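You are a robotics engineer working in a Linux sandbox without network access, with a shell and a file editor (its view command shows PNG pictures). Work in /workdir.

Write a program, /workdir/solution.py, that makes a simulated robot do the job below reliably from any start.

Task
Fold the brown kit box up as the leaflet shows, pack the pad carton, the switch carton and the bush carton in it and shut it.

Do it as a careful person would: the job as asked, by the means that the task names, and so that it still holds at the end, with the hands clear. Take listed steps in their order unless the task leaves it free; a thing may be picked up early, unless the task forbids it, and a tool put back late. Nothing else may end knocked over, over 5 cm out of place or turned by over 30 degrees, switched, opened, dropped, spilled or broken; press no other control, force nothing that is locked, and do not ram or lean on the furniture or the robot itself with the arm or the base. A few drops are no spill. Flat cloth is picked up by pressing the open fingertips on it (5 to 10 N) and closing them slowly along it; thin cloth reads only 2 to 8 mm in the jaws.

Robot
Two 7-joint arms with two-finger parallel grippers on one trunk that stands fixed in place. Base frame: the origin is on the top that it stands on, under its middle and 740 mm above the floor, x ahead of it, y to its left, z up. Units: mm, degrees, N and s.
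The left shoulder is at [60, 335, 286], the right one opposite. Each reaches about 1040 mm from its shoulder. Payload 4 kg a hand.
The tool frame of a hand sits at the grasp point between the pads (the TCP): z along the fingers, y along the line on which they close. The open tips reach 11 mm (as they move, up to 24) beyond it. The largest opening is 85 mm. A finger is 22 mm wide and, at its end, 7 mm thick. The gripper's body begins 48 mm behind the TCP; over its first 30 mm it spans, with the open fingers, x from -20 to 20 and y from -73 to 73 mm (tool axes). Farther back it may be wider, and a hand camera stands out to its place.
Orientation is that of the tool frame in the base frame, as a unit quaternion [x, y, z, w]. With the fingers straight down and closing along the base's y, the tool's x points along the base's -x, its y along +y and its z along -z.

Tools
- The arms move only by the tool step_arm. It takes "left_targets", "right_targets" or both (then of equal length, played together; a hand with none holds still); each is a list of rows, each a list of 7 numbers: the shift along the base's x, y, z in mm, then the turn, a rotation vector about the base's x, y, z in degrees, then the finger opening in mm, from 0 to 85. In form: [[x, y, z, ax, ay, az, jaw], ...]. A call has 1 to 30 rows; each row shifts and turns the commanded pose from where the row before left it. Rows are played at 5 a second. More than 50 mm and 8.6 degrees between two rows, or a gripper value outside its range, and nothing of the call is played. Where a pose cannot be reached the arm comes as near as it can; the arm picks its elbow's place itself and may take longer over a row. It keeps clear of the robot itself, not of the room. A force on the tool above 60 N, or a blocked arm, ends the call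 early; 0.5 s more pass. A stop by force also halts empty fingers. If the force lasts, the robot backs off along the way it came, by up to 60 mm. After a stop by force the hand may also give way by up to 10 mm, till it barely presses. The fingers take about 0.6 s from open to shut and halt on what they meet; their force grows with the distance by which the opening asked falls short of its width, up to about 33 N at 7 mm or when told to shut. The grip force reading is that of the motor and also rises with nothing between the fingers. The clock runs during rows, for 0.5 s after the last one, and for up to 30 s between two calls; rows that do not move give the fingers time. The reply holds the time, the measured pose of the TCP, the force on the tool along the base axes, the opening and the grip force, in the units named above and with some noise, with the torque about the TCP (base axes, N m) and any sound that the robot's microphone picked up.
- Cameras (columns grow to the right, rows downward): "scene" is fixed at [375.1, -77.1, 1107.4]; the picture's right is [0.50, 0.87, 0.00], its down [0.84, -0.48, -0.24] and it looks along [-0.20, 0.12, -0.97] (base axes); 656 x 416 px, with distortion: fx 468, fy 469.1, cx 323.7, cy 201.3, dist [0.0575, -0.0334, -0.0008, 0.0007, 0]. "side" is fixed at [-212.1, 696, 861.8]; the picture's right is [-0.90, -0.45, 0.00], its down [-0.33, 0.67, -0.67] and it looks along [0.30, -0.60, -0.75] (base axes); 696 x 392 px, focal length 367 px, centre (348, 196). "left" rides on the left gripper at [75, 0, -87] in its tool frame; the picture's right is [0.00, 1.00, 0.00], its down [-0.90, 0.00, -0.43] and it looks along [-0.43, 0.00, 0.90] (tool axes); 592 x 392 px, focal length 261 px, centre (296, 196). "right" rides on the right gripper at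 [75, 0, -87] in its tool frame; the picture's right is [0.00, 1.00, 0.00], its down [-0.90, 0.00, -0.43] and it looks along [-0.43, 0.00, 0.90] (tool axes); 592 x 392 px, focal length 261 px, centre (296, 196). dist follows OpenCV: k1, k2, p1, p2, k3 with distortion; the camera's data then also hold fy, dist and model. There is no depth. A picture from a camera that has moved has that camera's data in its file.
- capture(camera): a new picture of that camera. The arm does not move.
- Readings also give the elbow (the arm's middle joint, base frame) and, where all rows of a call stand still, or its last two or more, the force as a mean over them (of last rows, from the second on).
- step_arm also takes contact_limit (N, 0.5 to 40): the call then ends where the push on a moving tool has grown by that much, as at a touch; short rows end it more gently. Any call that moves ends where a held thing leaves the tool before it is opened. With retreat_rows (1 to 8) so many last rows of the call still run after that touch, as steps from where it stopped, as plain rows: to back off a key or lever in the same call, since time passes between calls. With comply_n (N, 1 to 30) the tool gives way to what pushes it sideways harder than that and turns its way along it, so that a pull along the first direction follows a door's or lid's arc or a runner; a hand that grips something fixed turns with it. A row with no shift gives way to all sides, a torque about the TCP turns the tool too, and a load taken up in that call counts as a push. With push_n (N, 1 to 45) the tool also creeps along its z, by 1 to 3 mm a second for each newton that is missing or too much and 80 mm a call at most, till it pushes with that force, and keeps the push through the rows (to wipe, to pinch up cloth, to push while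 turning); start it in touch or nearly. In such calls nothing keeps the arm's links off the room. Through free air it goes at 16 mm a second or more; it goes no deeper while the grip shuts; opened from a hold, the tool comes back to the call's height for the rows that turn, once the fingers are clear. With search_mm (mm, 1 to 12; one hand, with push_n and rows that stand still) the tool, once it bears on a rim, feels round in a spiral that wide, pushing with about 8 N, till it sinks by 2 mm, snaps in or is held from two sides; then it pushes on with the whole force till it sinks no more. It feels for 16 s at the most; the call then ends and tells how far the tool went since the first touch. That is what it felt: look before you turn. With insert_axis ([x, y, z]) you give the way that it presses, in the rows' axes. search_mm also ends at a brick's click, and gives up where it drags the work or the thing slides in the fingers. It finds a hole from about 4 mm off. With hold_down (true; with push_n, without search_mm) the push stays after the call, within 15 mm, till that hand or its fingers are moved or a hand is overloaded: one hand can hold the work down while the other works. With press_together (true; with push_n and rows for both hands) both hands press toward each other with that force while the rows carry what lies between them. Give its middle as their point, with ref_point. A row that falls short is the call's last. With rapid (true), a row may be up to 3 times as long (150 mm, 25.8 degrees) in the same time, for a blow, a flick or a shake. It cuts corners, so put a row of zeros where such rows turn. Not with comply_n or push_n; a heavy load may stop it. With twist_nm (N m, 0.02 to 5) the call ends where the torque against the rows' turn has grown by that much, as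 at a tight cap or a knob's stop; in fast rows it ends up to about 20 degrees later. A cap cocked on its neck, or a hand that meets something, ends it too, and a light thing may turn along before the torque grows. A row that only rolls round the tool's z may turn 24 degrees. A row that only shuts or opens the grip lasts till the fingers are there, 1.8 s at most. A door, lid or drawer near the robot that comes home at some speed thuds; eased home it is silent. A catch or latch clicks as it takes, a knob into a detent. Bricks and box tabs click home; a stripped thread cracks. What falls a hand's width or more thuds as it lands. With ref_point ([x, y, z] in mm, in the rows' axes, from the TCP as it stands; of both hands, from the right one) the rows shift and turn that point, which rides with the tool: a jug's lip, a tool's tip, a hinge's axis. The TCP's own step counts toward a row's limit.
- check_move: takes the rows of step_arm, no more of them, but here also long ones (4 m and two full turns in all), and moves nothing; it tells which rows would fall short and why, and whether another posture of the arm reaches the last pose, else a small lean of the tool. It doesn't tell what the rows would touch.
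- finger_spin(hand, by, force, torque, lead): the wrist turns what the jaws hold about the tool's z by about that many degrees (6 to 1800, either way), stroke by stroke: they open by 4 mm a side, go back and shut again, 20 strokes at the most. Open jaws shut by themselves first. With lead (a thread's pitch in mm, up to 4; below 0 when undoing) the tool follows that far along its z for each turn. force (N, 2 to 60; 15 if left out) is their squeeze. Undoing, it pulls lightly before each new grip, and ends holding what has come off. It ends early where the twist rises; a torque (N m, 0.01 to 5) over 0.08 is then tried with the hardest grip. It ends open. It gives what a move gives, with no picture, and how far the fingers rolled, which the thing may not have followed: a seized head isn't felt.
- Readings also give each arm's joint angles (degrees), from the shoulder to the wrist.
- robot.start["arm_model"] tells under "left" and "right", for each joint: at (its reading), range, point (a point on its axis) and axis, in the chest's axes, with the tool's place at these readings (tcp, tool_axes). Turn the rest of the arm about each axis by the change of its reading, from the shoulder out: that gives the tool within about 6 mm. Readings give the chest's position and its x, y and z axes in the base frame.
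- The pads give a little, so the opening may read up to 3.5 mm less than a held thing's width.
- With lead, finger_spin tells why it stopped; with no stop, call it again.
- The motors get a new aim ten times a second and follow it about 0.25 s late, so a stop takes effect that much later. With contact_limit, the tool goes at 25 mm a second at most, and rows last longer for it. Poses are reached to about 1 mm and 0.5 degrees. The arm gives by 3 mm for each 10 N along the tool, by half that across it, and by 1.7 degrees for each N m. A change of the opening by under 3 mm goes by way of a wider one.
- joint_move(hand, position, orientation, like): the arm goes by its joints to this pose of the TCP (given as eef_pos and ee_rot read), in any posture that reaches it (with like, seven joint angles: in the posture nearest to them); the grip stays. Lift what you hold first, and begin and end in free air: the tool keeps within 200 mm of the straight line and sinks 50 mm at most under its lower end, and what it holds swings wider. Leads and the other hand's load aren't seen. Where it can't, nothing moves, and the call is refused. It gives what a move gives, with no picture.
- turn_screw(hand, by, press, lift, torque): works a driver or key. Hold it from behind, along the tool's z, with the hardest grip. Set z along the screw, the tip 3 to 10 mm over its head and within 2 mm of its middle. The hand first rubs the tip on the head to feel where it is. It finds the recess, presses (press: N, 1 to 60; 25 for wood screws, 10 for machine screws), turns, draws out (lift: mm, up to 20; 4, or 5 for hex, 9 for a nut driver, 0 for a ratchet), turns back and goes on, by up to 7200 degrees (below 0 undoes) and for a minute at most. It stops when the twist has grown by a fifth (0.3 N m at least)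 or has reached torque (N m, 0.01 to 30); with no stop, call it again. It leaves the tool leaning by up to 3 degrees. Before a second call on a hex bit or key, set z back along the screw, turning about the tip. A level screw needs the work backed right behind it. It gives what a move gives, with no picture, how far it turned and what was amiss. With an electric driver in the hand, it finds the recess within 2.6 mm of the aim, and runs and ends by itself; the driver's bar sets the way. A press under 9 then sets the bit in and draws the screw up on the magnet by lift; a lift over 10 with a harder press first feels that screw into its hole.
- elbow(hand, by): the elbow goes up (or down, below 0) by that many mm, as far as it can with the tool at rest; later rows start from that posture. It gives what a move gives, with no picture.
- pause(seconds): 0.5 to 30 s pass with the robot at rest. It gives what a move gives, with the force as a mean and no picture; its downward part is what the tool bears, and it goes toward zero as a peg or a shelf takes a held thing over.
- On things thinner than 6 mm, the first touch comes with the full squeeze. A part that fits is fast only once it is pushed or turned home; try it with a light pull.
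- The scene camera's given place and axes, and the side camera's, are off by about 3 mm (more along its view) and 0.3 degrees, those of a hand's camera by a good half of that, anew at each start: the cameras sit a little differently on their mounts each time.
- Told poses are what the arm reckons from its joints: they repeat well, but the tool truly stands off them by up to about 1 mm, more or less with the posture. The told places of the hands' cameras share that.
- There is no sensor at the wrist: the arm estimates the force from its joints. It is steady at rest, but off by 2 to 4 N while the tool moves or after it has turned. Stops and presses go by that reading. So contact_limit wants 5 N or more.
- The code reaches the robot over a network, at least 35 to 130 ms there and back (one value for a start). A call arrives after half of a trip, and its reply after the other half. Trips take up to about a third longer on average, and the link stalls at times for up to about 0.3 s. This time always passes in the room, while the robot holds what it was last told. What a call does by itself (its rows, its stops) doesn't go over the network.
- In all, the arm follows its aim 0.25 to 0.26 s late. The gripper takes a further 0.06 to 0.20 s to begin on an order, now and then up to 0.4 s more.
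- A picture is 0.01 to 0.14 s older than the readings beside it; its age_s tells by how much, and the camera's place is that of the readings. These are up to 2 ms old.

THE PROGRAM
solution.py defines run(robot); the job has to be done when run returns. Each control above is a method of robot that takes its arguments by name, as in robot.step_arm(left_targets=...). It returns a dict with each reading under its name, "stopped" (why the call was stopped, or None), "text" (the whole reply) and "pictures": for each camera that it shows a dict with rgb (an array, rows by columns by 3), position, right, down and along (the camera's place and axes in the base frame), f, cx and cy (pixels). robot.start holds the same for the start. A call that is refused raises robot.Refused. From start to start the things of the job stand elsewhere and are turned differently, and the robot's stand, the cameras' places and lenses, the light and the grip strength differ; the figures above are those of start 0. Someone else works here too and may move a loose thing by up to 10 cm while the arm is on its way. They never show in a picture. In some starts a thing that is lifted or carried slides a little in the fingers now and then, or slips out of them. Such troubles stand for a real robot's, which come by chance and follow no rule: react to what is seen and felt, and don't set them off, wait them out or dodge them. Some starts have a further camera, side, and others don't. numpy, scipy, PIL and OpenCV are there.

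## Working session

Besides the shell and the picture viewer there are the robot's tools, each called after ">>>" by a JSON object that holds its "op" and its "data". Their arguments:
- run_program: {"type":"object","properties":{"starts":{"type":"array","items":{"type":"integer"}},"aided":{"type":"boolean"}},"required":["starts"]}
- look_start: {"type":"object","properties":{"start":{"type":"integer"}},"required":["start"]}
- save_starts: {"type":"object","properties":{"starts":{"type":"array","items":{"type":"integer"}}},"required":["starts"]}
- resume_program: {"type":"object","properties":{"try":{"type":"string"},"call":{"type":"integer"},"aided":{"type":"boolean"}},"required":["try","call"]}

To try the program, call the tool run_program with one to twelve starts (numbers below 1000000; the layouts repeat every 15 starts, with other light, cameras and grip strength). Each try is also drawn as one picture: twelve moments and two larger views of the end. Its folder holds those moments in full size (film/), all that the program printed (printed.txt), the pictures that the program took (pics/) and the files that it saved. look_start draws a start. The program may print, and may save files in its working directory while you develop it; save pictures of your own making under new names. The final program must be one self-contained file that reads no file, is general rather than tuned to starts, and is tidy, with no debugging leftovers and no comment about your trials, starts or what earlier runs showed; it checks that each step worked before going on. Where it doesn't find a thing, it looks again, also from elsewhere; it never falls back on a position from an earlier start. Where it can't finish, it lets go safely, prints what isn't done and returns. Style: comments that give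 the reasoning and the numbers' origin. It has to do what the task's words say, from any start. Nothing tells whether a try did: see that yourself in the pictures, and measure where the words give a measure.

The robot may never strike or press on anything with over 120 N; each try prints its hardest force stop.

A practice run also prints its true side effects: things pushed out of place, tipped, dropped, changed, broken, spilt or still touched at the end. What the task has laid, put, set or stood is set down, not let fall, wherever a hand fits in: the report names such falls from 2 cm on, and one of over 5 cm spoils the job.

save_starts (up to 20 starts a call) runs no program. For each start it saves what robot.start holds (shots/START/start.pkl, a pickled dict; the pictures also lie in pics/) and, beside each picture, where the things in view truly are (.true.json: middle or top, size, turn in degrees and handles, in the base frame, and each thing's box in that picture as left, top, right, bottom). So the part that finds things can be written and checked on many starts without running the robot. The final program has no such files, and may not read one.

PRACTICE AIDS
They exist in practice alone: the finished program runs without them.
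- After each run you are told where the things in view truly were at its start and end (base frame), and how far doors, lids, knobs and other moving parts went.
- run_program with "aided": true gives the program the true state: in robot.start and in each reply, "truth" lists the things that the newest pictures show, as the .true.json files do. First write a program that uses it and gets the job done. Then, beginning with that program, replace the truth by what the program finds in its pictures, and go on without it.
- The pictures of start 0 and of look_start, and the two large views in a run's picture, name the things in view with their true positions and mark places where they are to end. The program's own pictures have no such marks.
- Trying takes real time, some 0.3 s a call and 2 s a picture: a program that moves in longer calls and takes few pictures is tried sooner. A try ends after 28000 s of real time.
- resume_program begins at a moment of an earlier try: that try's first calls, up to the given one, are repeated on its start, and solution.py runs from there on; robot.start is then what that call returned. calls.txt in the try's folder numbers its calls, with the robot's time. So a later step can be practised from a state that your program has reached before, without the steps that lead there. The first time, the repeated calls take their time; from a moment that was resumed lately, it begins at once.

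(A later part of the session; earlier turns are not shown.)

```bash
cd /workdir && cat src/p1_geometry.py src/p2_arm.py
```

```text
import itertools
import re
from collections import namedtuple

import cv2
import numpy as np
from scipy import ndimage, optimize
from scipy.sparse.csgraph import dijkstra
from scipy.spatial import cKDTree
from scipy.spatial.distance import cdist
from scipy.spatial.transform import Rotation

# ---------------------------------------------------------------- geometry

X, Y, Z = np.eye(3)
HANDS = ("left", "right")
OTHER = {"left": "right", "right": "left"}
Pose = namedtuple("Pose", "p R jaw")  # a hand: TCP, tool axes as columns, opening


class Trouble(Exception):
    """A step could not be done."""


class Unreachable(Trouble):
    """The arms can't do a thing where it lies."""


def _turn(degrees, i, j):
    a = np.radians(degrees)
    m = np.zeros(np.shape(a) + (3, 3))
    m[..., 3 - i - j, 3 - i - j] = 1
    m[..., i, i] = m[..., j, j] = np.cos(a)
    m[..., j, i] = np.sin(a)
    m[..., i, j] = -m[..., j, i]
    return m


def rx(degrees):
    return _turn(degrees, 1, 2)


def ry(degrees):
    return _turn(degrees, 2, 0)


def rz(degrees):
    return _turn(degrees, 0, 1)


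def about(axis, degrees):
    return Rotation.from_rotvec(np.asarray(axis, float) * degrees, degrees=True).as_matrix()


def sin(degrees):
    return np.sin(np.radians(degrees))


def cos(degrees):
    return np.cos(np.radians(degrees))


def atan2(y, x):
    return np.degrees(np.arctan2(y, x))


def acos(x):
    return np.degrees(np.arccos(np.clip(x, -1, 1)))


def wrap(degrees):
    return (degrees + 180) % 360 - 180


def norm(v):
    return np.sqrt(np.einsum("...i,...i->...", v, v))


def unit(v):
    v = np.asarray(v, float)
    return v / np.maximum(norm(v), 1e-9)[..., None]


def turn_between(r0, r1):
    return Rotation.from_matrix(r1 @ r0.T).as_rotvec(degrees=True)


class Place(namedtuple("Place", "x y yaw")):
    """Where a thing lies on the bench."""

    def to_base(self, points):
        return np.asarray(points, float) @ rz(self.yaw).T + [self.x, self.y, 0]

    def from_base(self, points):
        return (np.asarray(points, float) - [self.x, self.y, 0]) @ rz(self.yaw)

    def pose(self, pose):
        return Pose(self.to_base(pose.p), rz(self.yaw) @ pose.R, pose.jaw)


def lay(points, places):
    """A thing's points with it lying at each of an array of places."""
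    return points @ np.swapaxes(rz(places[:, 2]), 1, 2) + (places * [1, 1, 0])[:, None]


def ramp(value, low, high):
    return np.clip((value - low) / (high - low), 0, 1)


def oblong(length, width, z=0.0, x=0.0):
    return np.array([[-1, -1, 0], [1, -1, 0], [1, 1, 0], [-1, 1, 0]]) * [length / 2, width / 2, 0] + [x, 0, z]


def grid(xs, ys, yaws):
    return np.stack(np.meshgrid(xs, ys, yaws), -1).reshape(-1, 3).astype(float)


def between(a, b, mm, degrees, jaw=85.0):
    """The poses after a up to b, in steps no longer than those given."""
    turn = turn_between(a.R, b.R)
    n = int(max(norm(b.p - a.p) / mm, norm(turn) / degrees, abs(b.jaw - a.jaw) / jaw)) + 1
    return [Pose(a.p + (b.p - a.p) * t, about(turn, t) @ a.R, a.jaw + (b.jaw - a.jaw) * t)
            for t in np.arange(1, n + 1) / n]


def filled(path, mm=25.0, degrees=8.0):
    return path[:1] + [p for a, b in zip(path, path[1:]) for p in between(a, b, mm, degrees)]


def stacked(paths):
    """Paths of equal length as one Pose of arrays (step, path, ...)."""
    return Pose(*(np.array([[pose[k] for pose in step] for step in zip(*paths)]) for k in range(3)))


def shifted(pose, by):
    return Pose(pose.p + by, pose.R, pose.jaw)


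def reach(jaw):
    """How far the fingertips stand beyond the TCP: they swing on links of 57.5 mm,
    from 11 mm when open to 24 mm when shut."""
    return np.sqrt(57.5 ** 2 - (jaw / 2 - 5.5) ** 2) - 33.0


def tip_at(point, axes, jaw, y=0.0, x=0.0):
    """The pose that puts the spot (x, y) of the fingertips' plane at a point."""
    return Pose(np.asarray(point, float) - axes @ [x, y, reach(jaw)], axes, float(jaw))


def facing(z, x):
    """Tool axes with the fingers along z and the camera towards x."""
    z = unit(z)
    x = unit(x - z * np.dot(x, z))
    return np.column_stack([x, np.cross(z, x), z])


# ---------------------------------------------------------------- the arms

# From robot.start["arm_model"] turned back to zero. The right arm is the left one's
# mirror image and has the same readings.
SHOULDER = np.array([60.0, 330.0, 285.7])
UPPER = np.array([0.0, 11.75, 420.76])
FORE = np.array([0.0, -12.9, 314.36])
WRIST_TO_TCP = 309.5
LOW = np.array([-175.0, -126, -175, 12, -175, -117, -175])  # the elbow is kept from going straight
HIGH = np.array([175.0, 126, 175, 145, 175, 117, 175])
MIRROR = {"left": np.ones(3), "right": np.array([1.0, -1.0, 1.0])}

# Balls (x, y, z, radius; tool frame) that cover the hand, as measured in pictures:
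# palm, body, wrist, the block behind, the camera and the wide housing over the camera.
HAND_BALLS = np.array([
    [0, 0, -68, 27], [0, 0, -108, 43], [0, 0, -150, 43], [0, 0, -200, 43], [0, 0, -255, 48],
    [-42, 0, -93, 25], [80, 0, -98, 24], [58, 26, -150, 28], [58, -26, -150, 28]], float)
ARM_RADII = np.array([52.0, 52, 52, 54, 62, 50, 48, 46, 56])
RADII = np.r_[ARM_RADII, HAND_BALLS[:, 3], [13, 13, 21, 21, 20, 20]]
TIPS = slice(18, 20)
Options = namedtuple("Options", "path q merit")

# The robot's fixed parts as rods (end, end, radius), as measured in pictures: the two
# arms' columns, and the camera post's foot, plate, pole and head.
STAND = [((60, 330, 0), (60, 330, 290), 54), ((60, -330, 0), (60, -330, 290), 54),
         ((0, 0, 0), (0, 0, 35), 50), ((-110, 16, 88), (50, 16, 88), 21),
         ((-110, -16, 88), (50, -16, 88), 21), ((-10, 0, 100), (-205, 0, 950), 24),
         ((-190, -60, 1000), (-190, 60, 1000), 70)]


def forward(hand, q):
    """Elbow, wrist, TCP and tool axes at joint angles q (any number of postures)."""
    q, m = np.asarray(q, float), MIRROR[hand]
    a = rz(-q[..., 0]) @ ry(q[..., 1])
    b = a @ rz(q[..., 2]) @ ry(q[..., 3])
    tool = b @ rz(q[..., 4]) @ ry(q[..., 5]) @ rz(q[..., 6] + 180)
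    elbow = SHOULDER + a @ UPPER
    wrist = elbow + b @ FORE
    return elbow * m, wrist * m, (wrist + WRIST_TO_TCP * tool[..., 2]) * m, tool * m * m[:, None]


def postures(hand, p, axes, swivels):
    """Joint angles (..., posture, joint) for any number of poses, with the elbow swung out of
    the upright by each of some angles and the wrist bent either way. A pose out of reach gets
    an elbow that is past its range."""
    m, swivel = MIRROR[hand], np.asarray(swivels, float)[:, None]
    tool = (axes * m * m[:, None])[..., None, :, :]
    aim = wrist = p[..., None, :] * m - WRIST_TO_TCP * tool[..., 2] - SHOULDER
    for _ in range(3):  # the links' small sideways offsets are taken up by iterating
        line, d = unit(aim), np.clip(norm(aim), 110, 735)[..., None]
        side = unit(np.cross(Z, line))
        along = (UPPER[2] ** 2 - FORE[2] ** 2 + d * d) / (2 * d)
        elbow = along * line + np.sqrt(UPPER[2] ** 2 - along ** 2) * (
            cos(swivel) * np.cross(line, side) + sin(swivel) * side)
        q1, q2 = -atan2(elbow[..., 1], elbow[..., 0]), acos(elbow[..., 2] / UPPER[2])
        a = rz(-q1) @ ry(q2)
        fore = np.einsum("...ji,...j->...i", a, line * d - elbow)
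        q3, q4 = atan2(fore[..., 1], fore[..., 0]), acos(fore[..., 2] / FORE[2])
        b = a @ rz(q3) @ ry(q4)
        aim = wrist - UPPER[1] * a[..., 1] - FORE[1] * b[..., 1]
    c = np.swapaxes(b, -1, -2) @ tool * [-1, -1, 1]
    return np.concatenate([np.stack(
        [q1, q2, q3, q4, atan2(way * c[..., 1, 2], way * c[..., 0, 2]), way * acos(c[..., 2, 2]),
         atan2(way * c[..., 2, 1], -way * c[..., 2, 0])], -1) for way in (1, -1)], -2)


def compliance(hand, q):
    """How far the TCP gives (mm) for each newton: the 0.3 mm of the robot's description, and
    more at full stretch, where the four large joints yield (1100 N m a radian, as measured)."""
    levers = (forward(hand, q + 0.01 * np.eye(7)[:4])[2] - forward(hand, q)[2]) / np.radians(0.01)
    return 0.3 * np.eye(3) + levers.T @ levers / 1100e3


def joint_room(q):
    """Degrees left to the nearest end of a joint's range. The folded elbow's count double:
    that limit is one of distance alone."""
    return np.minimum(q - LOW, (HIGH - q) * [1, 1, 1, 2, 1, 1, 1]).min(-1)


def swing(q0, q1):
    """How far apart two postures are; a roll of the hand counts for little."""
    return np.abs((q1 - q0) * [1, 1, 1, 1, 1, 1, 0.4]).max(-1)


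def follow(hand, q, path):
    """The joint angles (pose, posture, joint) that step_arm takes along a path from each of
    the postures q: it moves the joints as little as it can. Also each posture's worst miss."""
    m, q = MIRROR[hand], np.array(q, float)
    trace, miss = [], np.zeros(len(q))
    for pose in path:
        tool = pose.R * m * m[:, None]
        aim = pose.p * m - WRIST_TO_TCP * tool[:, 2]
        for _ in range(3):
            frames = [rz(-q[:, 0])]
            for k, turn in enumerate((ry, rz, ry, rz, ry, rz), 1):
                frames.append(frames[-1] @ turn(q[:, k]))
            axes = np.stack([f[..., 1 if k % 2 else 2] for k, f in enumerate(frames)], 1)
            axes[:, 0] *= -1
            fore = frames[3] @ FORE
            arm = frames[1] @ UPPER + fore
            levers = np.stack([arm, arm, fore, fore, 0 * arm, 0 * arm, 0 * arm], 1)
            jacobian = np.concatenate([np.cross(axes, levers) / 300, axes], 2)
            d = tool @ np.swapaxes(frames[6] * [-1, -1, 1], 1, 2)
            twist = np.stack([d[:, 2, 1] - d[:, 1, 2], d[:, 0, 2] - d[:, 2, 0],
                              d[:, 1, 0] - d[:, 0, 1]], 1) / 2
            error = np.concatenate([(aim - SHOULDER - arm) / 300, twist], 1)
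            square = np.swapaxes(jacobian, 1, 2) @ jacobian + 1e-3 * np.eye(6)
            q = q + np.degrees((jacobian @ np.linalg.solve(square, error[..., None]))[..., 0])
        miss = np.maximum(miss, 300 * norm(error))
        trace.append(q)
    return np.array(trace), miss


def hand_balls(p, axes, jaw):
    """The middles of the balls that cover a hand; the last six are tips and knuckles."""
    jaw = np.asarray(jaw, float)
    fingers = [np.stack([0 * jaw, way * y, z], -1)
               for y, z in ((jaw / 2 + 4, reach(jaw) - 14), (jaw / 2 + 16, reach(jaw) - 48),
                            (46 + jaw / 6, -62 - jaw / 5)) for way in (1, -1)]
    fixed = np.broadcast_to(HAND_BALLS[:, :3], jaw.shape + (len(HAND_BALLS), 3))
    local = np.concatenate([fixed, np.stack(fingers, -2)], -2)
    return local @ np.swapaxes(axes, -1, -2) + p[..., None, :]


def arm_balls(hand, q, jaw):
    """The middles of the balls (RADII) that cover an arm and its hand."""
    elbow, wrist, p, axes = forward(hand, q)
    shoulder = SHOULDER * MIRROR[hand]
    links = [shoulder + (elbow - shoulder) * t for t in (0.2, 0.4, 0.6, 0.8, 1.0)]
    links += [elbow + (wrist - elbow) * t for t in (0.25, 0.5, 0.75, 1.0)]
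    return np.concatenate([np.stack(links, -2), hand_balls(p, axes, jaw)], -2)


def to_rod(points, a, b):
    d, w = np.subtract(b, a, dtype=float), points - a
    t = np.clip(np.einsum("...i,...i->...", w, d) / norm(d) ** 2, 0, 1)
    return norm(w - t[..., None] * d)


def to_balls(points, middles, radii):
    """Each point's distance from the nearest of some balls."""
    return (cdist(points.reshape(-1, 3), middles) - radii).min(-1).reshape(points.shape[:-1])


def hand_gap(pose, dots):
    """The least gap between some dots and a hand without its fingers' last 38 mm. The fingers'
    links form a wedge, 39 mm thick, that widens by 32 mm a side at once and then up to 62."""
    local = (dots - pose.p) @ pose.R
    x, y, z = np.abs(local[:, 0]), np.abs(local[:, 1]) - pose.jaw / 2, local[:, 2] - reach(pose.jaw)
    wedge = np.max([x - 19.5, z + 38, 0.47 * (y - 15) + 0.88 * (z + 38), 0.78 * (y - 32) + 0.62 * (z + 47),
                    y - 62 + pose.jaw / 3, -z - 120], 0)
    return min(wedge.min(), to_balls(local, HAND_BALLS[:, :3], HAND_BALLS[:, 3]).min())


BENCH = (1200.0, 750.0)


def block(place, faces):
    """A convex block as rows of outward normal and offset, from a normal and a point a face."""
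    return np.array([[*n, n @ place.to_base(point)]
                     for normal, point in faces for n in [rz(place.yaw) @ unit(normal)]])


class Room:
    """What the arms keep clear of: the bench, the wall along its back, the leaflet's wedge of
    420 by 193 by 265 mm, and the robot's own stand."""

    def __init__(self, bench, leaflet):
        self.bench = bench
        self.barred = {hand: [] for hand in HANDS}  # postures to which no way was found
        self.blocks = [block(bench, [(-Y, BENCH[1] / 2 * Y)]), block(leaflet, [
            (X, 212 * X), (-X, -212 * X), (Z, 268 * Z), (rx(62) @ Z, -3 * Y), (rx(8) @ Y, 196 * Y)])]

    def inside(self, points):
        """How far points lie inside the bench's edge."""
        return (np.array(BENCH) / 2 - np.abs(self.bench.from_base(points)[..., :2])).min(-1)

    def places(self, step, yaws):
        places = grid(*(np.arange(-size / 2, size / 2, step) for size in BENCH), yaws)
        return self.bench.to_base(places) + self.bench.yaw * Z

    def gaps(self, points, stand=True):
        gap = np.where(stand, np.min([to_rod(points, a, b) - r for a, b, r in STAND], 0), np.inf)
        for faces in self.blocks:
            gap = np.minimum(gap, (points @ faces[:, :3].T - faces[:, 3]).max(-1))
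        return gap

    def clearance(self, hand, q, jaw, others=(), floor=None):
        """The least gap between an arm and the room, itself and other sets of balls. Without
        a floor to stay over, the fingers may touch the bench and the hand come close to it."""
        balls = arm_balls(hand, q, jaw)
        gap = self.gaps(balls)
        gap[..., :2] = 500  # the upper arm grows out of its column
        upper = to_rod(balls[..., 9:, :], SHOULDER * MIRROR[hand], balls[..., 4:5, :]) - 50
        gap[..., 9:] = np.minimum(gap[..., 9:], upper)
        if floor is None:
            height = balls[..., 2] + 20
            height[..., TIPS] = 500
        else:
            height = balls[..., 2] - floor
        gap = np.minimum(gap, height)
        for middles, radii in others:
            gap = np.minimum(gap, to_balls(balls, middles, radii))
        return (gap - RADII).min(-1)

    def merit(self, hand, q, jaw, others=()):
        """How good a run of postures (step, ..., joint) is: below 0 it can't be played, at 1
        there is ample room both in the joints and round the arm."""
        leap = np.abs(np.diff(q, axis=0, prepend=q[:1])).max((0, -1))
        room = np.minimum(joint_room(q), np.abs(q[..., 5]))  # a straight wrist makes the elbow swing
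        merit = np.minimum((room.min(0) - 3) / 17, np.minimum((100 - leap) / 40, 1))
        fit = merit > 0
        if fit.any():
            jaw = np.broadcast_to(jaw, q.shape[:-1])
            gap = self.clearance(hand, q[:, fit], jaw[:, fit], others).min(0)
            merit[fit] = np.minimum(merit[fit], (gap - 6) / 34)
        return merit

    def options(self, hand, paths, others=(), swivels=(-35, 0, 35)):
        """The ways in which an arm could play any of some paths (a Pose of arrays: step, path),
        reckoned with the elbow's swing held fixed: each one's path, postures and merit."""
        span = norm(paths.p - WRIST_TO_TCP * paths.R[..., 2] - SHOULDER * MIRROR[hand])
        near = np.nonzero((span.min(0) > 240) & (span.max(0) < 730))[0]
        q = postures(hand, paths.p[:, near], paths.R[:, near], swivels)
        merit = self.merit(hand, q, paths.jaw[:, near, None], others)
        for barred in self.barred[hand]:
            merit[np.abs(q[0] - barred)[..., :6].max(-1) < 40] = 0
        path, posture = np.nonzero(merit > 0)
        return Options(near[path], q[:, path, posture], merit[path, posture])

    def rehearse(self, hand, q, path, others=()):
        """The postures that an arm will really go through along a path, and their merit."""
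        path = filled(path)
        trace, miss = follow(hand, [q], path)
        merit = self.merit(hand, trace, np.array([[pose.jaw] for pose in path]), others)
        leap = np.abs(np.diff(trace, axis=0, prepend=trace[:1])).max()
        return trace[:, 0], min(merit[0], 2 - miss[0], (40 - leap) / 20)

    def way(self, hand, q0, q1, jaw, others, floor):
        """Postures that lead from q0 to q1 by straight lines in the joints: two random trees
        are grown till they meet, and the result is cut short. None if there is no way."""
        ends = np.array([q0, q1])
        end_gaps = self.clearance(hand, ends, jaw, others, floor)

        def free(a, b):
            line = np.linspace(a, b, int(np.abs(b - a).max() / 2.5) + 2)
            # 35 mm are asked for, less close to an end that has less itself.
            near_end = end_gaps - 2 + 0.6 * np.abs(line[:, None] - ends).max(-1)
            wanted = np.minimum(35, near_end.min(1))
            return (self.clearance(hand, line, jaw, others, floor) >= wanted).all()

        def branch(tree, k):
            return [] if k is None else branch(tree, tree[k][1]) + [tree[k][0]]

        def nearest(tree, q):
            return int(norm((np.array([node for node, _ in tree]) - q) * weight).argmin())

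        if free(q0, q1):
            return [q0, q1]
        weight = np.array([1, 1.5, 1, 1.2, 0.6, 0.8, 0.3])
        chance = np.random.default_rng(0)
        trees = [[(q0, None)], [(q1, None)]]
        for n in range(3000):
            grown, other = trees[n % 2], trees[1 - n % 2]
            aim = q0 + (q1 - q0) * chance.random(7) + chance.normal(0, 15 + n / 60, 7)
            aim[[1, 3]] *= chance.uniform(0.3, 1.0, 2)  # the free space is overhead
            aim = np.clip(aim, LOW + 8, HIGH - 8)
            k = nearest(grown, aim)
            step = aim - grown[k][0]
            new = grown[k][0] + step * min(1, chance.uniform(15, 70) / np.abs(step).max())
            if not free(grown[k][0], new):
                continue
            grown.append((new, k))
            k = nearest(other, new)
            if free(new, other[k][0]):
                found = branch(grown, len(grown) - 1) + branch(other, k)[::-1]
                found = found[::-1] if n % 2 else found
                short, k = [q0], 0
                while k < len(found) - 1:
                    k = next(j for j in range(len(found) - 1, k, -1)
                             if j == k + 1 or free(found[k], found[j]))
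                    short.append(found[k])
                return short
        return None


class Arms:
    """Moves the robot, and keeps track of the poses that it has been told."""

    def __init__(self, robot):
        self.robot, self.room, self.clicks = robot, None, 0
        self.reply = robot.pause(seconds=0.5)
        self.told = {hand: self.measured(hand) for hand in HANDS}

    def measured(self, hand):
        return Pose(np.array(self.reply[hand + "_eef_pos"]),
                    Rotation.from_quat(self.reply[hand + "_ee_rot"]).as_matrix(),
                    float(np.clip(self.reply[hand + "_width"], 0, 85)))

    def joints(self, hand):
        return np.array(self.reply[hand + "_joint angles"])

    def force(self, hand):
        return np.array(self.reply[hand + "_wrist_force"])

    def balls(self, hand):
        return arm_balls(hand, self.joints(hand), self.told[hand].jaw), RADII

    def wait(self, seconds):
        self.reply = self.robot.pause(seconds=seconds)

    def resync(self, hand):
        self.told[hand] = self.measured(hand)._replace(jaw=self.told[hand].jaw)

    def play(self, hand, path, mm=10.0, degrees=5.0, jaw=12.0, rest=0, laden=False, **options):
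        """Take a hand through some poses, by at most so much a row. True if it got to the
        end, False if it was stopped or a pose was out of its reach."""
        poses = [p for a, b in zip([self.told[hand]] + path, path)
                 for p in between(a, b, mm, degrees, jaw)] + [path[-1]] * rest
        while poses:
            poses = between(self.told[hand], poses[0], 45, 8) + poses[1:]
            batch, poses = poses[:30], poses[30:]
            rows = [[*(b.p - a.p).tolist(), *turn_between(a.R, b.R).tolist(),
                     float(np.clip(b.jaw, 0, 85))] for a, b in zip([self.told[hand]] + batch, batch)]
            self.reply = self.robot.step_arm(**{hand + "_targets": rows}, **options)
            self.told[hand], text = batch[-1], self.reply["text"]
            self.clicks += sum(heard.count("click") for heard in re.findall("heard:.*", text))
            if self.reply["stopped"] or "out of reach" in text:
                row = re.search(r"stopped in row (\d+)", text)
                done = min(int(row.group(1)), len(batch)) if row else len(batch)
                self.told[hand] = batch[done - 1]
                self.resync(hand)
                if laden or "left the tool" not in text:
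                    return False
                poses = batch[done - 1:] + poses  # card that was only pressed on is reported too
        return True

    def travel(self, hand, pose, q, things, floor=25.0):
        """Go through free air to a pose in the posture q, clear of some sets of balls."""
        others = [self.balls(OTHER[hand])] + list(things)
        if self.told[hand].jaw > pose.jaw + 20:
            self.play(hand, [self.told[hand]._replace(jaw=pose.jaw)], jaw=30)
        jaw = self.told[hand].jaw
        way = self.room.way(hand, self.joints(hand), q, jaw, others, floor)
        self.room.barred[hand].append(q)  # till it is reached
        if way is None:
            raise Trouble("the %s arm finds no free way" % hand)
        for a, b in zip(way, way[1:]):
            # joint_move picks its own way; over short hops that is the straight one.
            hops = np.linspace(a, b, int(swing(a, b) / 45) + 2)
            for hop in hops[1:] if np.abs(b - a).max() > 1 else []:
                self.hop(hand, hop)
        self.room.barred[hand].pop()
        if norm(self.told[hand].p - pose.p) > 0.5 or abs(jaw - pose.jaw) > 0.5:
            self.play(hand, [pose], jaw=30)

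    def hop(self, hand, q):
        _, _, p, axes = forward(hand, q)
        try:
            self.reply = self.robot.joint_move(
                hand=hand, position=p.tolist(), like=q.tolist(),
                orientation=Rotation.from_matrix(axes).as_quat().tolist())
        except self.robot.Refused as why:
            self.note("refused", hand, q)  # dev
            if swing(self.joints(hand), q) < 12:
                raise Trouble("the %s arm can't move there: %s" % (hand, why))
            self.hop(hand, (self.joints(hand) + q) / 2)
            return self.hop(hand, q)
        self.note("hop", hand, q)  # dev
        self.told[hand] = Pose(p, axes, self.told[hand].jaw)
        if self.reply["stopped"]:
            self.resync(hand)
            raise Trouble("the %s arm was stopped on its way" % hand)
```

```bash
cd /workdir && cat src/p3_box.py src/p4_jobs.py
```

```text
# ---------------------------------------------------------------- the box

# The flat blank as measured in the hand cameras' pictures. Box frame: the origin is under the
# middle of the floor, x points to the right side and y to the lid. The card is 3 mm thick and
# bends about its middle. pivot is a point of a panel's crease, out leads away from the crease.
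CARD = 3.0
Panel = namedtuple("Panel", "parent pivot out length outline")


def _panels():
    def across(half):
        return half + [(-x, y) for x, y in half[::-1]]

    table = {
        "floor": (None, (0, 0), (0, 1), across([(96.5, -86.5), (96.5, 86.9)])),
        "front wall": ("floor", (0, -86.5), (0, -1), across([(97.5, -139.6), (97.5, -86.5)])),
        "wall top": ("front wall", (0, -139.6), (0, -1), across([(93.5, -146.4), (93.5, -139.6)])),
        "inner wall": ("wall top", (0, -146.4), (0, -1), across([(91.5, -197.5), (93.5, -146.4)])),
        "back wall": ("floor", (0, 86.9), (0, 1), across([(97, 86.9), (97, 139.8)])),
        "lid": ("back wall", (0, 139.8), (0, 1), across([(92.2, 139.8), (92.2, 302.7)])),
        "flap": ("lid", (0, 302.7), (0, 1), across([(86, 302.7), (76, 346.7)]))}
    ear = [(100, 83.2), (148.3, 83.2), (148.3, 125), (138, 142.5), (100, 142.5)]
    wing = [(92.2, 146), (100, 147), (110, 154), (120, 165), (136, 194), (136, 277), (92.2, 295)]
    side = [(96.5, -84.5), (149.7, -84.5), (149.7, 84.5), (96.5, 84.5)]
    for which, s in (("left", -1), ("right", 1)):
        table[which + " side"] = ("floor", (96.5 * s, 0), (s, 0), np.multiply(side, [s, 1])[::s])
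        table[which + " wing"] = ("lid", (92.2 * s, 235), (s, 0), np.multiply(wing, [s, 1])[::s])
        for end, e in (("front", -1), ("back", 1)):
            table["%s %s ear" % (which, end)] = (which + " side", (96.5 * s, 83.2 * e), (0, e),
                                                 np.multiply(ear, [s, e])[::s * e])
    panels = {}
    for name, (parent, pivot, out, outline) in table.items():
        pivot, out = np.r_[pivot, CARD / 2], np.r_[out, 0.0]
        outline = np.c_[outline, np.full(len(outline), CARD / 2)]
        panels[name] = Panel(parent, pivot, out, ((outline - pivot) @ out).max(), outline)
    return panels


PANELS = _panels()


def frames(angles):
    """For each panel, the turn and the shift that take it from the flat blank to its place
    when the creases are at these angles (flat where none is given)."""
    found = {"floor": (np.eye(3), np.zeros(3))}
    for name, panel in PANELS.items():
        if panel.parent:
            turn, shift = found[panel.parent]
            own = turn @ about(np.cross(panel.out, Z), angles.get(name, 0.0))
            found[name] = own, shift + (turn - own) @ panel.pivot
    return found


def _dots(outline, step=10.0):
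    rim = [a + (b - a) * t for a, b in zip(outline, np.roll(outline, -1, 0))
           for t in np.linspace(0, 1, int(norm(b - a) / step) + 1, endpoint=False)]
    low, high = outline.min(0), outline.max(0)
    inner = [(x, y, CARD / 2) for x in np.arange(low[0], high[0], 2.2 * step)
             for y in np.arange(low[1], high[1], 2.2 * step)
             if cv2.pointPolygonTest(outline[:, :2].astype(np.float32), (x, y), True) > 8]
    return np.array(rim + inner)


DOTS = {name: _dots(panel.outline) for name, panel in PANELS.items()}


def card_dots(*states, above=-1.0, without=()):
    """Dots all over the card (box frame) in each of these states, above a height."""
    dots = np.vstack([DOTS[name] @ turn.T + shift
                      for angles in states for name, (turn, shift) in frames(angles).items()
                      if name not in without])
    return np.unique(dots[dots[:, 2] > above].round(), axis=0)


class Crease:
    """A panel's crease as it lies in the box frame. Its points are given by how far they are
    out (along the unfolded panel), up (where the panel points at 90 degrees) and along it."""

    def __init__(self, name, angles):
        panel = PANELS[name]
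        turn, shift = frames(angles)[panel.parent]
        self.origin, self.out, self.up = turn @ panel.pivot + shift, turn @ panel.out, turn @ Z
        self.axis = np.cross(self.out, self.up)

    def point(self, out, up, along=0.0):
        return self.origin + out * self.out + up * self.up + along * self.axis

    def ray(self, degrees):
        return cos(degrees) * self.out + sin(degrees) * self.up


# ---------------------------------------------------------------- the folds

def link(length, angle):
    return length * np.array([cos(angle), sin(angle)])


class Pusher:
    """Shut fingers that push a panel with their flank, the stiff way of the fingers. They lean
    along the crease as wanted, and 4 degrees inward so that the leading edge is the lowest."""

    def __init__(self, crease, along, lean, flip, stand=94):
        self.crease, self.along, self.lean, self.flip = crease, along, lean, flip
        self.axes = facing(-cos(lean) * crease.ray(stand) - sin(lean) * crease.axis,
                           flip * crease.ray(stand - 90))
        self.low = -np.sign(round(self.axes[:, 1] @ crease.up, 3))

    def at(self, out, up, flank=1, along=None):
        """The tips' leading (1) or trailing (-1) edge at a point."""
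        point = self.crease.point(out, up, self.along if along is None else along)
        return tip_at(point, self.axes, 0, 7 * self.low, -11 * self.flip * flank)

    def against(self, hinge, angle, length, inset=16.0, gap=0.0, along=None):
        """Against the outside of a panel that points at an angle from a hinge (out, up): the
        flank on its edge while it overhangs, then the tips on its face, inset from the edge."""
        if angle < 90:
            spot = length * cos(angle) + gap, max(-hinge[1], length * sin(angle) - inset)
        else:
            spot = (length - inset) * cos(angle), (length - inset) * sin(angle)
        face = np.add(hinge, spot) + CARD / 2 * np.array([sin(angle), max(0, -cos(angle))])
        return self.at(*face, 1 if angle < 184 else -1, along)

    def astride(self, out, up, twist):
        """Open fingers at the front wall: the lower one's flank holds the inner wall in, and a
        twist brings the upper one over the wall's top."""
        point = self.crease.point(out, up - 92 * abs(sin(self.lean)), 18 * np.sign(self.lean))
        axes = rz(twist * np.sign(self.lean)).T @ self.axes
        return tip_at(point, axes, 85, 49.5 * self.low, 11 * self.flip)


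class Sweeper:
    """Shut fingers that swing an ear round. They push 42 mm from its crease and only 21 mm
    from the side's, which would otherwise be the one to yield."""

    def __init__(self, crease, axes):
        self.crease, self.axes = crease, axes
        self.hull = np.array([[x, y * way, z] for x in (-11, 11) for way in (-1, 1)
                              for y, z in ((7, 0), (13, -8), (13, -30))]) @ axes.T

    def at(self, angle, gap=0.0):
        c = self.crease
        height = 21 + 20 * norm(self.axes[:2, 2])  # the fingers' links stay above the walls
        return self.against(c.point(0, 0, height * np.sign(c.axis[2])) + 42 * c.ray(angle),
                            c.ray(angle + 90), gap)

    def against(self, touch, ahead, gap):
        return tip_at(touch - ((self.hull @ ahead).max() + CARD / 2 + gap) * ahead, self.axes, 0)

    def nudge(self):
        """Round the corner and against the side, which the ear's fold has pushed outward."""
        c = self.crease
        return [self.against(c.point(out, 0, 36 * np.sign(c.axis[2])), c.up, gap)
                for out, gap in ((40, 18), (-25, 18), (-25, -4), (-25, 12))]


class LidHand:
    """The hand behind the lid, whose fingers close along the box. Spots are (out, up) from the
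    back wall's crease; the hand stands at 90 degrees when upright, less when leaning back."""

    def __init__(self, lean, flip):
        self.crease, self.lean, self.flip = Crease("back wall", {}), lean, flip

    def at(self, spot, stand, jaw, ahead):
        """The line of the tips' plane that lies so far ahead of its middle, at a spot."""
        z = -cos(self.lean) * self.crease.ray(stand) - sin(self.lean) * self.crease.axis
        axes = facing(z, self.flip * np.cross(self.crease.ray(stand + 90), z))
        lowest = -11 * np.sign(round(axes[2, 0], 3))
        return tip_at(self.crease.point(*spot), axes, jaw, self.flip * ahead, lowest)

    def round_flap(self, angle, stand, jaw, up=0):
        return self.at(link(216.5, angle) + link(12, stand) + (jaw / 7, up), stand, jaw, 0)

    def behind(self, angle, gap=0):
        return self.at(link(216, angle) - link(22, 80) + (gap + 3, 0), 60, 0, 7)

    def on_lid(self, lid, distance, jaw=0):
        spot = link(52.9, 90) + link(distance, 90 + lid) + link(CARD / 2, lid)
        return self.at(spot, 60, jaw, jaw / 2 + 7 * (lid < 60))

    def swing(self, start):
        return [self.behind(a) for a in np.linspace(start, 92, 5)] + [
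            self.on_lid(lid, distance) for lid, distance in ((15, 135), (30, 120))]


def pressing(spot, azimuth, tilt, flip):
    """Shut fingers that press on a spot with an edge of their tips, leaning to an azimuth."""
    away = rz(azimuth) @ X
    return tip_at(spot, facing(-cos(tilt) * Z - sin(tilt) * away, -flip * away), 0, 0, -11 * flip)


def _holds(xs, ys, z=CARD, azimuths=range(0, 360, 30), tilts=((25, 1), (25, -1), (42, 1))):
    return [[shifted(pose, 75 * Z), pose] for pose in (
        pressing((x, y, z), azimuth, tilt, flip) for x in xs for y in ys
        for azimuth in azimuths for tilt, flip in tilts)]


LID_HANDS = [LidHand(lean, flip) for lean in (0, 12, -12, 24, -24) for flip in (1, -1)]
TUCKERS = [Pusher(Crease("front wall", {}), 0, lean, flip, stand)
           for lean in (0, 15, -15, 30, -30) for stand in (72, 60, 48) for flip in (1, -1)]
HOLDS = {"floor": _holds((-40, 0, 40), (-30, 50)), "lid": _holds((-25, 0, 25), (180, 220)),
         "front": [[way.at(20, 110), way.at(3, 30), way.at(50, 30), way.at(-14, 75)] for way in TUCKERS]}
HOLD_STACKS = {panel: stacked(paths) for panel, paths in HOLDS.items()}


class Job:
    """A piece of work on some panels for one hand, while the other holds the box: the ways to do
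    it, and each one's main poses (box frame) beside the states that the card then is in."""

    def __init__(self, hold, ways, outline, states, panels):
        self.hold, self.ways, self.paths = hold, ways, [outline(way) for way in ways]
        self.stack, self.card = stacked(self.paths), card_dots(*states)
        self.raised = self.card[self.card[:, 2] > 8]
        rest = [card_dots(state, without=panels) for state in states]
        self.merit = np.array([min(map(hand_gap, path, rest)) for path in self.paths]) / 5
        self.hold_merit = np.array([1 if hold == "front" else (hand_gap(path[1], self.raised) - 8) / 12
                                    for path in HOLDS.get(hold, ())])


def pushers(crease, alongs, leans=(0, 15, -15, 30, -30)):
    return [Pusher(crease, along, lean, flip) for lean in leans for along in alongs for flip in (1, -1)]


def bent(angles, name, angle):
    """The state with one crease at an angle. A side's ears meet the flat card at 135 degrees,
    and are bent back from there on."""
    ears = {name.replace("side", end + " ear"): -2.8 * (angle - 135) for end in ("front", "back")}
    return {**angles, **(ears if "side" in name and angle > 135 else {}), name: angle}


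def fold_job(angles, name, top):
    length = PANELS[name].length
    alongs = (0, 18, -18) if "wing" in name else (0, 30, -30)
    return Job(PANELS[name].parent, pushers(Crease(name, angles), alongs), lambda way: [
        way.at(length + 10, 85), way.at(length + 10, 0),
        *(way.against((0, 0), angle, length) for angle in (45, 90, 125, top))],
        [bent(angles, name, angle) for angle in (0, 20, 45, 90, 125, top)], [name])


def ear_job(angles, name, top):
    ways = [Sweeper(Crease(name, angles), about(rz(azimuth) @ X, tilt) @ facing(-Z, rz(roll) @ X))
            for tilt, azimuth in [(0, 0)] + [(11, a) for a in range(0, 360, 45)]
            for roll in (0, 90, 180, 270)]
    ways = [way for way in ways if way.axes[:, 2] @ way.crease.ray(100) > -0.06]  # the tips lead
    now, front = angles[name], "front" in name
    return Job("floor", ways, lambda way: [
        shifted(way.at(now, 14), 65 * Z), way.at(now, 14), *map(way.at, (20, 60, 110, top)),
        *way.nudge()[1:3] * front],
        [bent(angles, name, angle) for angle in (now, now, 20, 60, 110, top, 85, 85)], [name])


# Front wall, wall top and inner wall (degrees) and the tips' inset, on the way over. The inner
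# crease is folded first and goes soft. Then the wall top stays steep and carries the tabs clear
# over the floor; folded first itself, it would jam them on the floor short of their slots.
FRONT = ("front wall", "wall top", "inner wall")
ROLL = ((0, 4, 11, 16), (0, 12, 22, 15), (0, 20, 34, 13), (0, 20, 60, 13), (0, 20, 88, 16),
        (10, 22, 80, 14), (30, 25, 78, 12), (55, 25, 78, 9), (80, 25, 78, 4), (90, 30, 80, 21),
        (90, 45, 85, 16))


def roll_path(way):
    end = 18 * np.sign(way.lean)
    return [way.against(link(53.1, a) + link(6.8, a + b), a + b + c, 51.1, inset, along=end)
            for a, b, c, inset in ROLL]


def roll_job(angles, name, top):
    ways = pushers(Crease(name, angles), (53, -53, 0), (27, -27, 22, -22, 31, -31))
    states = [(0, 0, 0), ROLL[0], *ROLL[2::2], (top, top, top)]
    return Job("floor", ways, lambda way: [
        way.at(124, 85), way.at(124, 0), *roll_path(way)[2::2], way.astride(-7, 56, 12)],
        [{**angles, **dict(zip(FRONT, state))} for state in states],
        FRONT + ("left front ear", "right front ear"))


LID = ("back wall", "lid", "flap", "left wing", "right wing")


def raise_job(angles, name, top):
    return Job("floor", LID_HANDS, lambda way: [
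        way.round_flap(0, 95, 50, 70), way.round_flap(0, 95, 50), way.round_flap(72, 113, 0),
        way.behind(22, 30), way.behind(55), way.behind(top + 9)],
        [bent(angles, name, angle) for angle in (0, 0, 72, 22, 48, top + 5)], LID)


def carry_job(angles):
    """Pinches on the sides that stand upright, with the fingers still open."""
    grips = [tip_at(crease.point(0, 26 + abs(lean) / 4, along),
                    facing(-cos(lean) * Z - sin(lean) * crease.axis, flip * crease.axis), CARD)._replace(jaw=30)
             for lean in (0, 12, -12, 24, -24) for along in (0, 35, -35) for flip in (1, -1)
             for side in HANDS if angles.get(side + " side", 0) > 75
             for crease in [Crease(side + " side", angles)]]
    return grips and Job(None, grips, lambda grip: [shifted(grip, 65 * Z), grip], [angles] * 2, [])


def pack_job(angles, name, top):
    """Only that some hand reaches straight down into the box."""
    return Job(None, range(0, 360, 90), lambda roll: [
        tip_at((SLOTS[name], 3, z), facing(-Z, rz(roll) @ X), 70) for z in (90, 7)], [angles] * 2, [])


def lid_slope(angles):
    """The direction of the lid's far edge from the foot of the back wall."""
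    return angles["back wall"] + 0.75 * angles.get("lid", 0)


def shut_job(angles, name, top):
    return Job("front", LID_HANDS, lambda way: [
        shifted(way.behind(lid_slope(angles), 30), 80 * Z), way.behind(lid_slope(angles), 30),
        way.behind(65), way.behind(92), way.on_lid(45, 100), way.on_lid(top, 76, 85)],
        [angles, angles, {**angles, "back wall": 65}]
        + [{**angles, "back wall": 90, name: angle} for angle in (5, 45, top)], LID)


# The leaflet's steps; those of a stage can be taken in either order. top is how far the crease
# is bent, result what is left of that: held for some seconds, a crease keeps 58 % of its bend.
# - The sides end upright, or their ears would stand too high for the inner wall to pass.
# - The front ears end a little short of square, so that the front wall closes them.
# - The wings end leaning inward and so find their way between the sides by themselves.
# - The flap ends far short of square: it springs against the front wall and keeps the lid shut.
# Wings and flap are creased while the bench still backs the lid. The back wall only stays up
# once the wings hook behind the back ears; till then the lid's weight draws it back.
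Step = namedtuple("Step", "name job top result")
SET_TIME = 4.5  # seconds; a longer hold adds nothing
SLOTS = {"pad": -2, "switch": 55, "bush": -57}  # a row across the box, with equal gaps of 11 mm
STAGES = [
    [Step(s + " side", fold_job, 157, {s + " side": 89, s + " front ear": -30, s + " back ear": -30})
     for s in HANDS],
    [Step(s + " front ear", ear_job, 152, {s + " front ear": 84}) for s in HANDS],
    [Step("front wall", roll_job, 90, dict.fromkeys(FRONT + ("left front ear", "right front ear"), 90))],
    [Step(s + " back ear", ear_job, 155, {s + " back ear": 89}) for s in HANDS],
    [Step(s + " wing", fold_job, 165, {s + " wing": 96}) for s in HANDS],
    [Step("flap", fold_job, 108, {"flap": 62})],
    [Step("back wall", raise_job, 90, {"back wall": 39})],
    *([Step(name, pack_job, 0, {})] for name in SLOTS),
    [Step("lid", shut_job, 90, {"back wall": 89, "lid": 91, "flap": 88})]]
```

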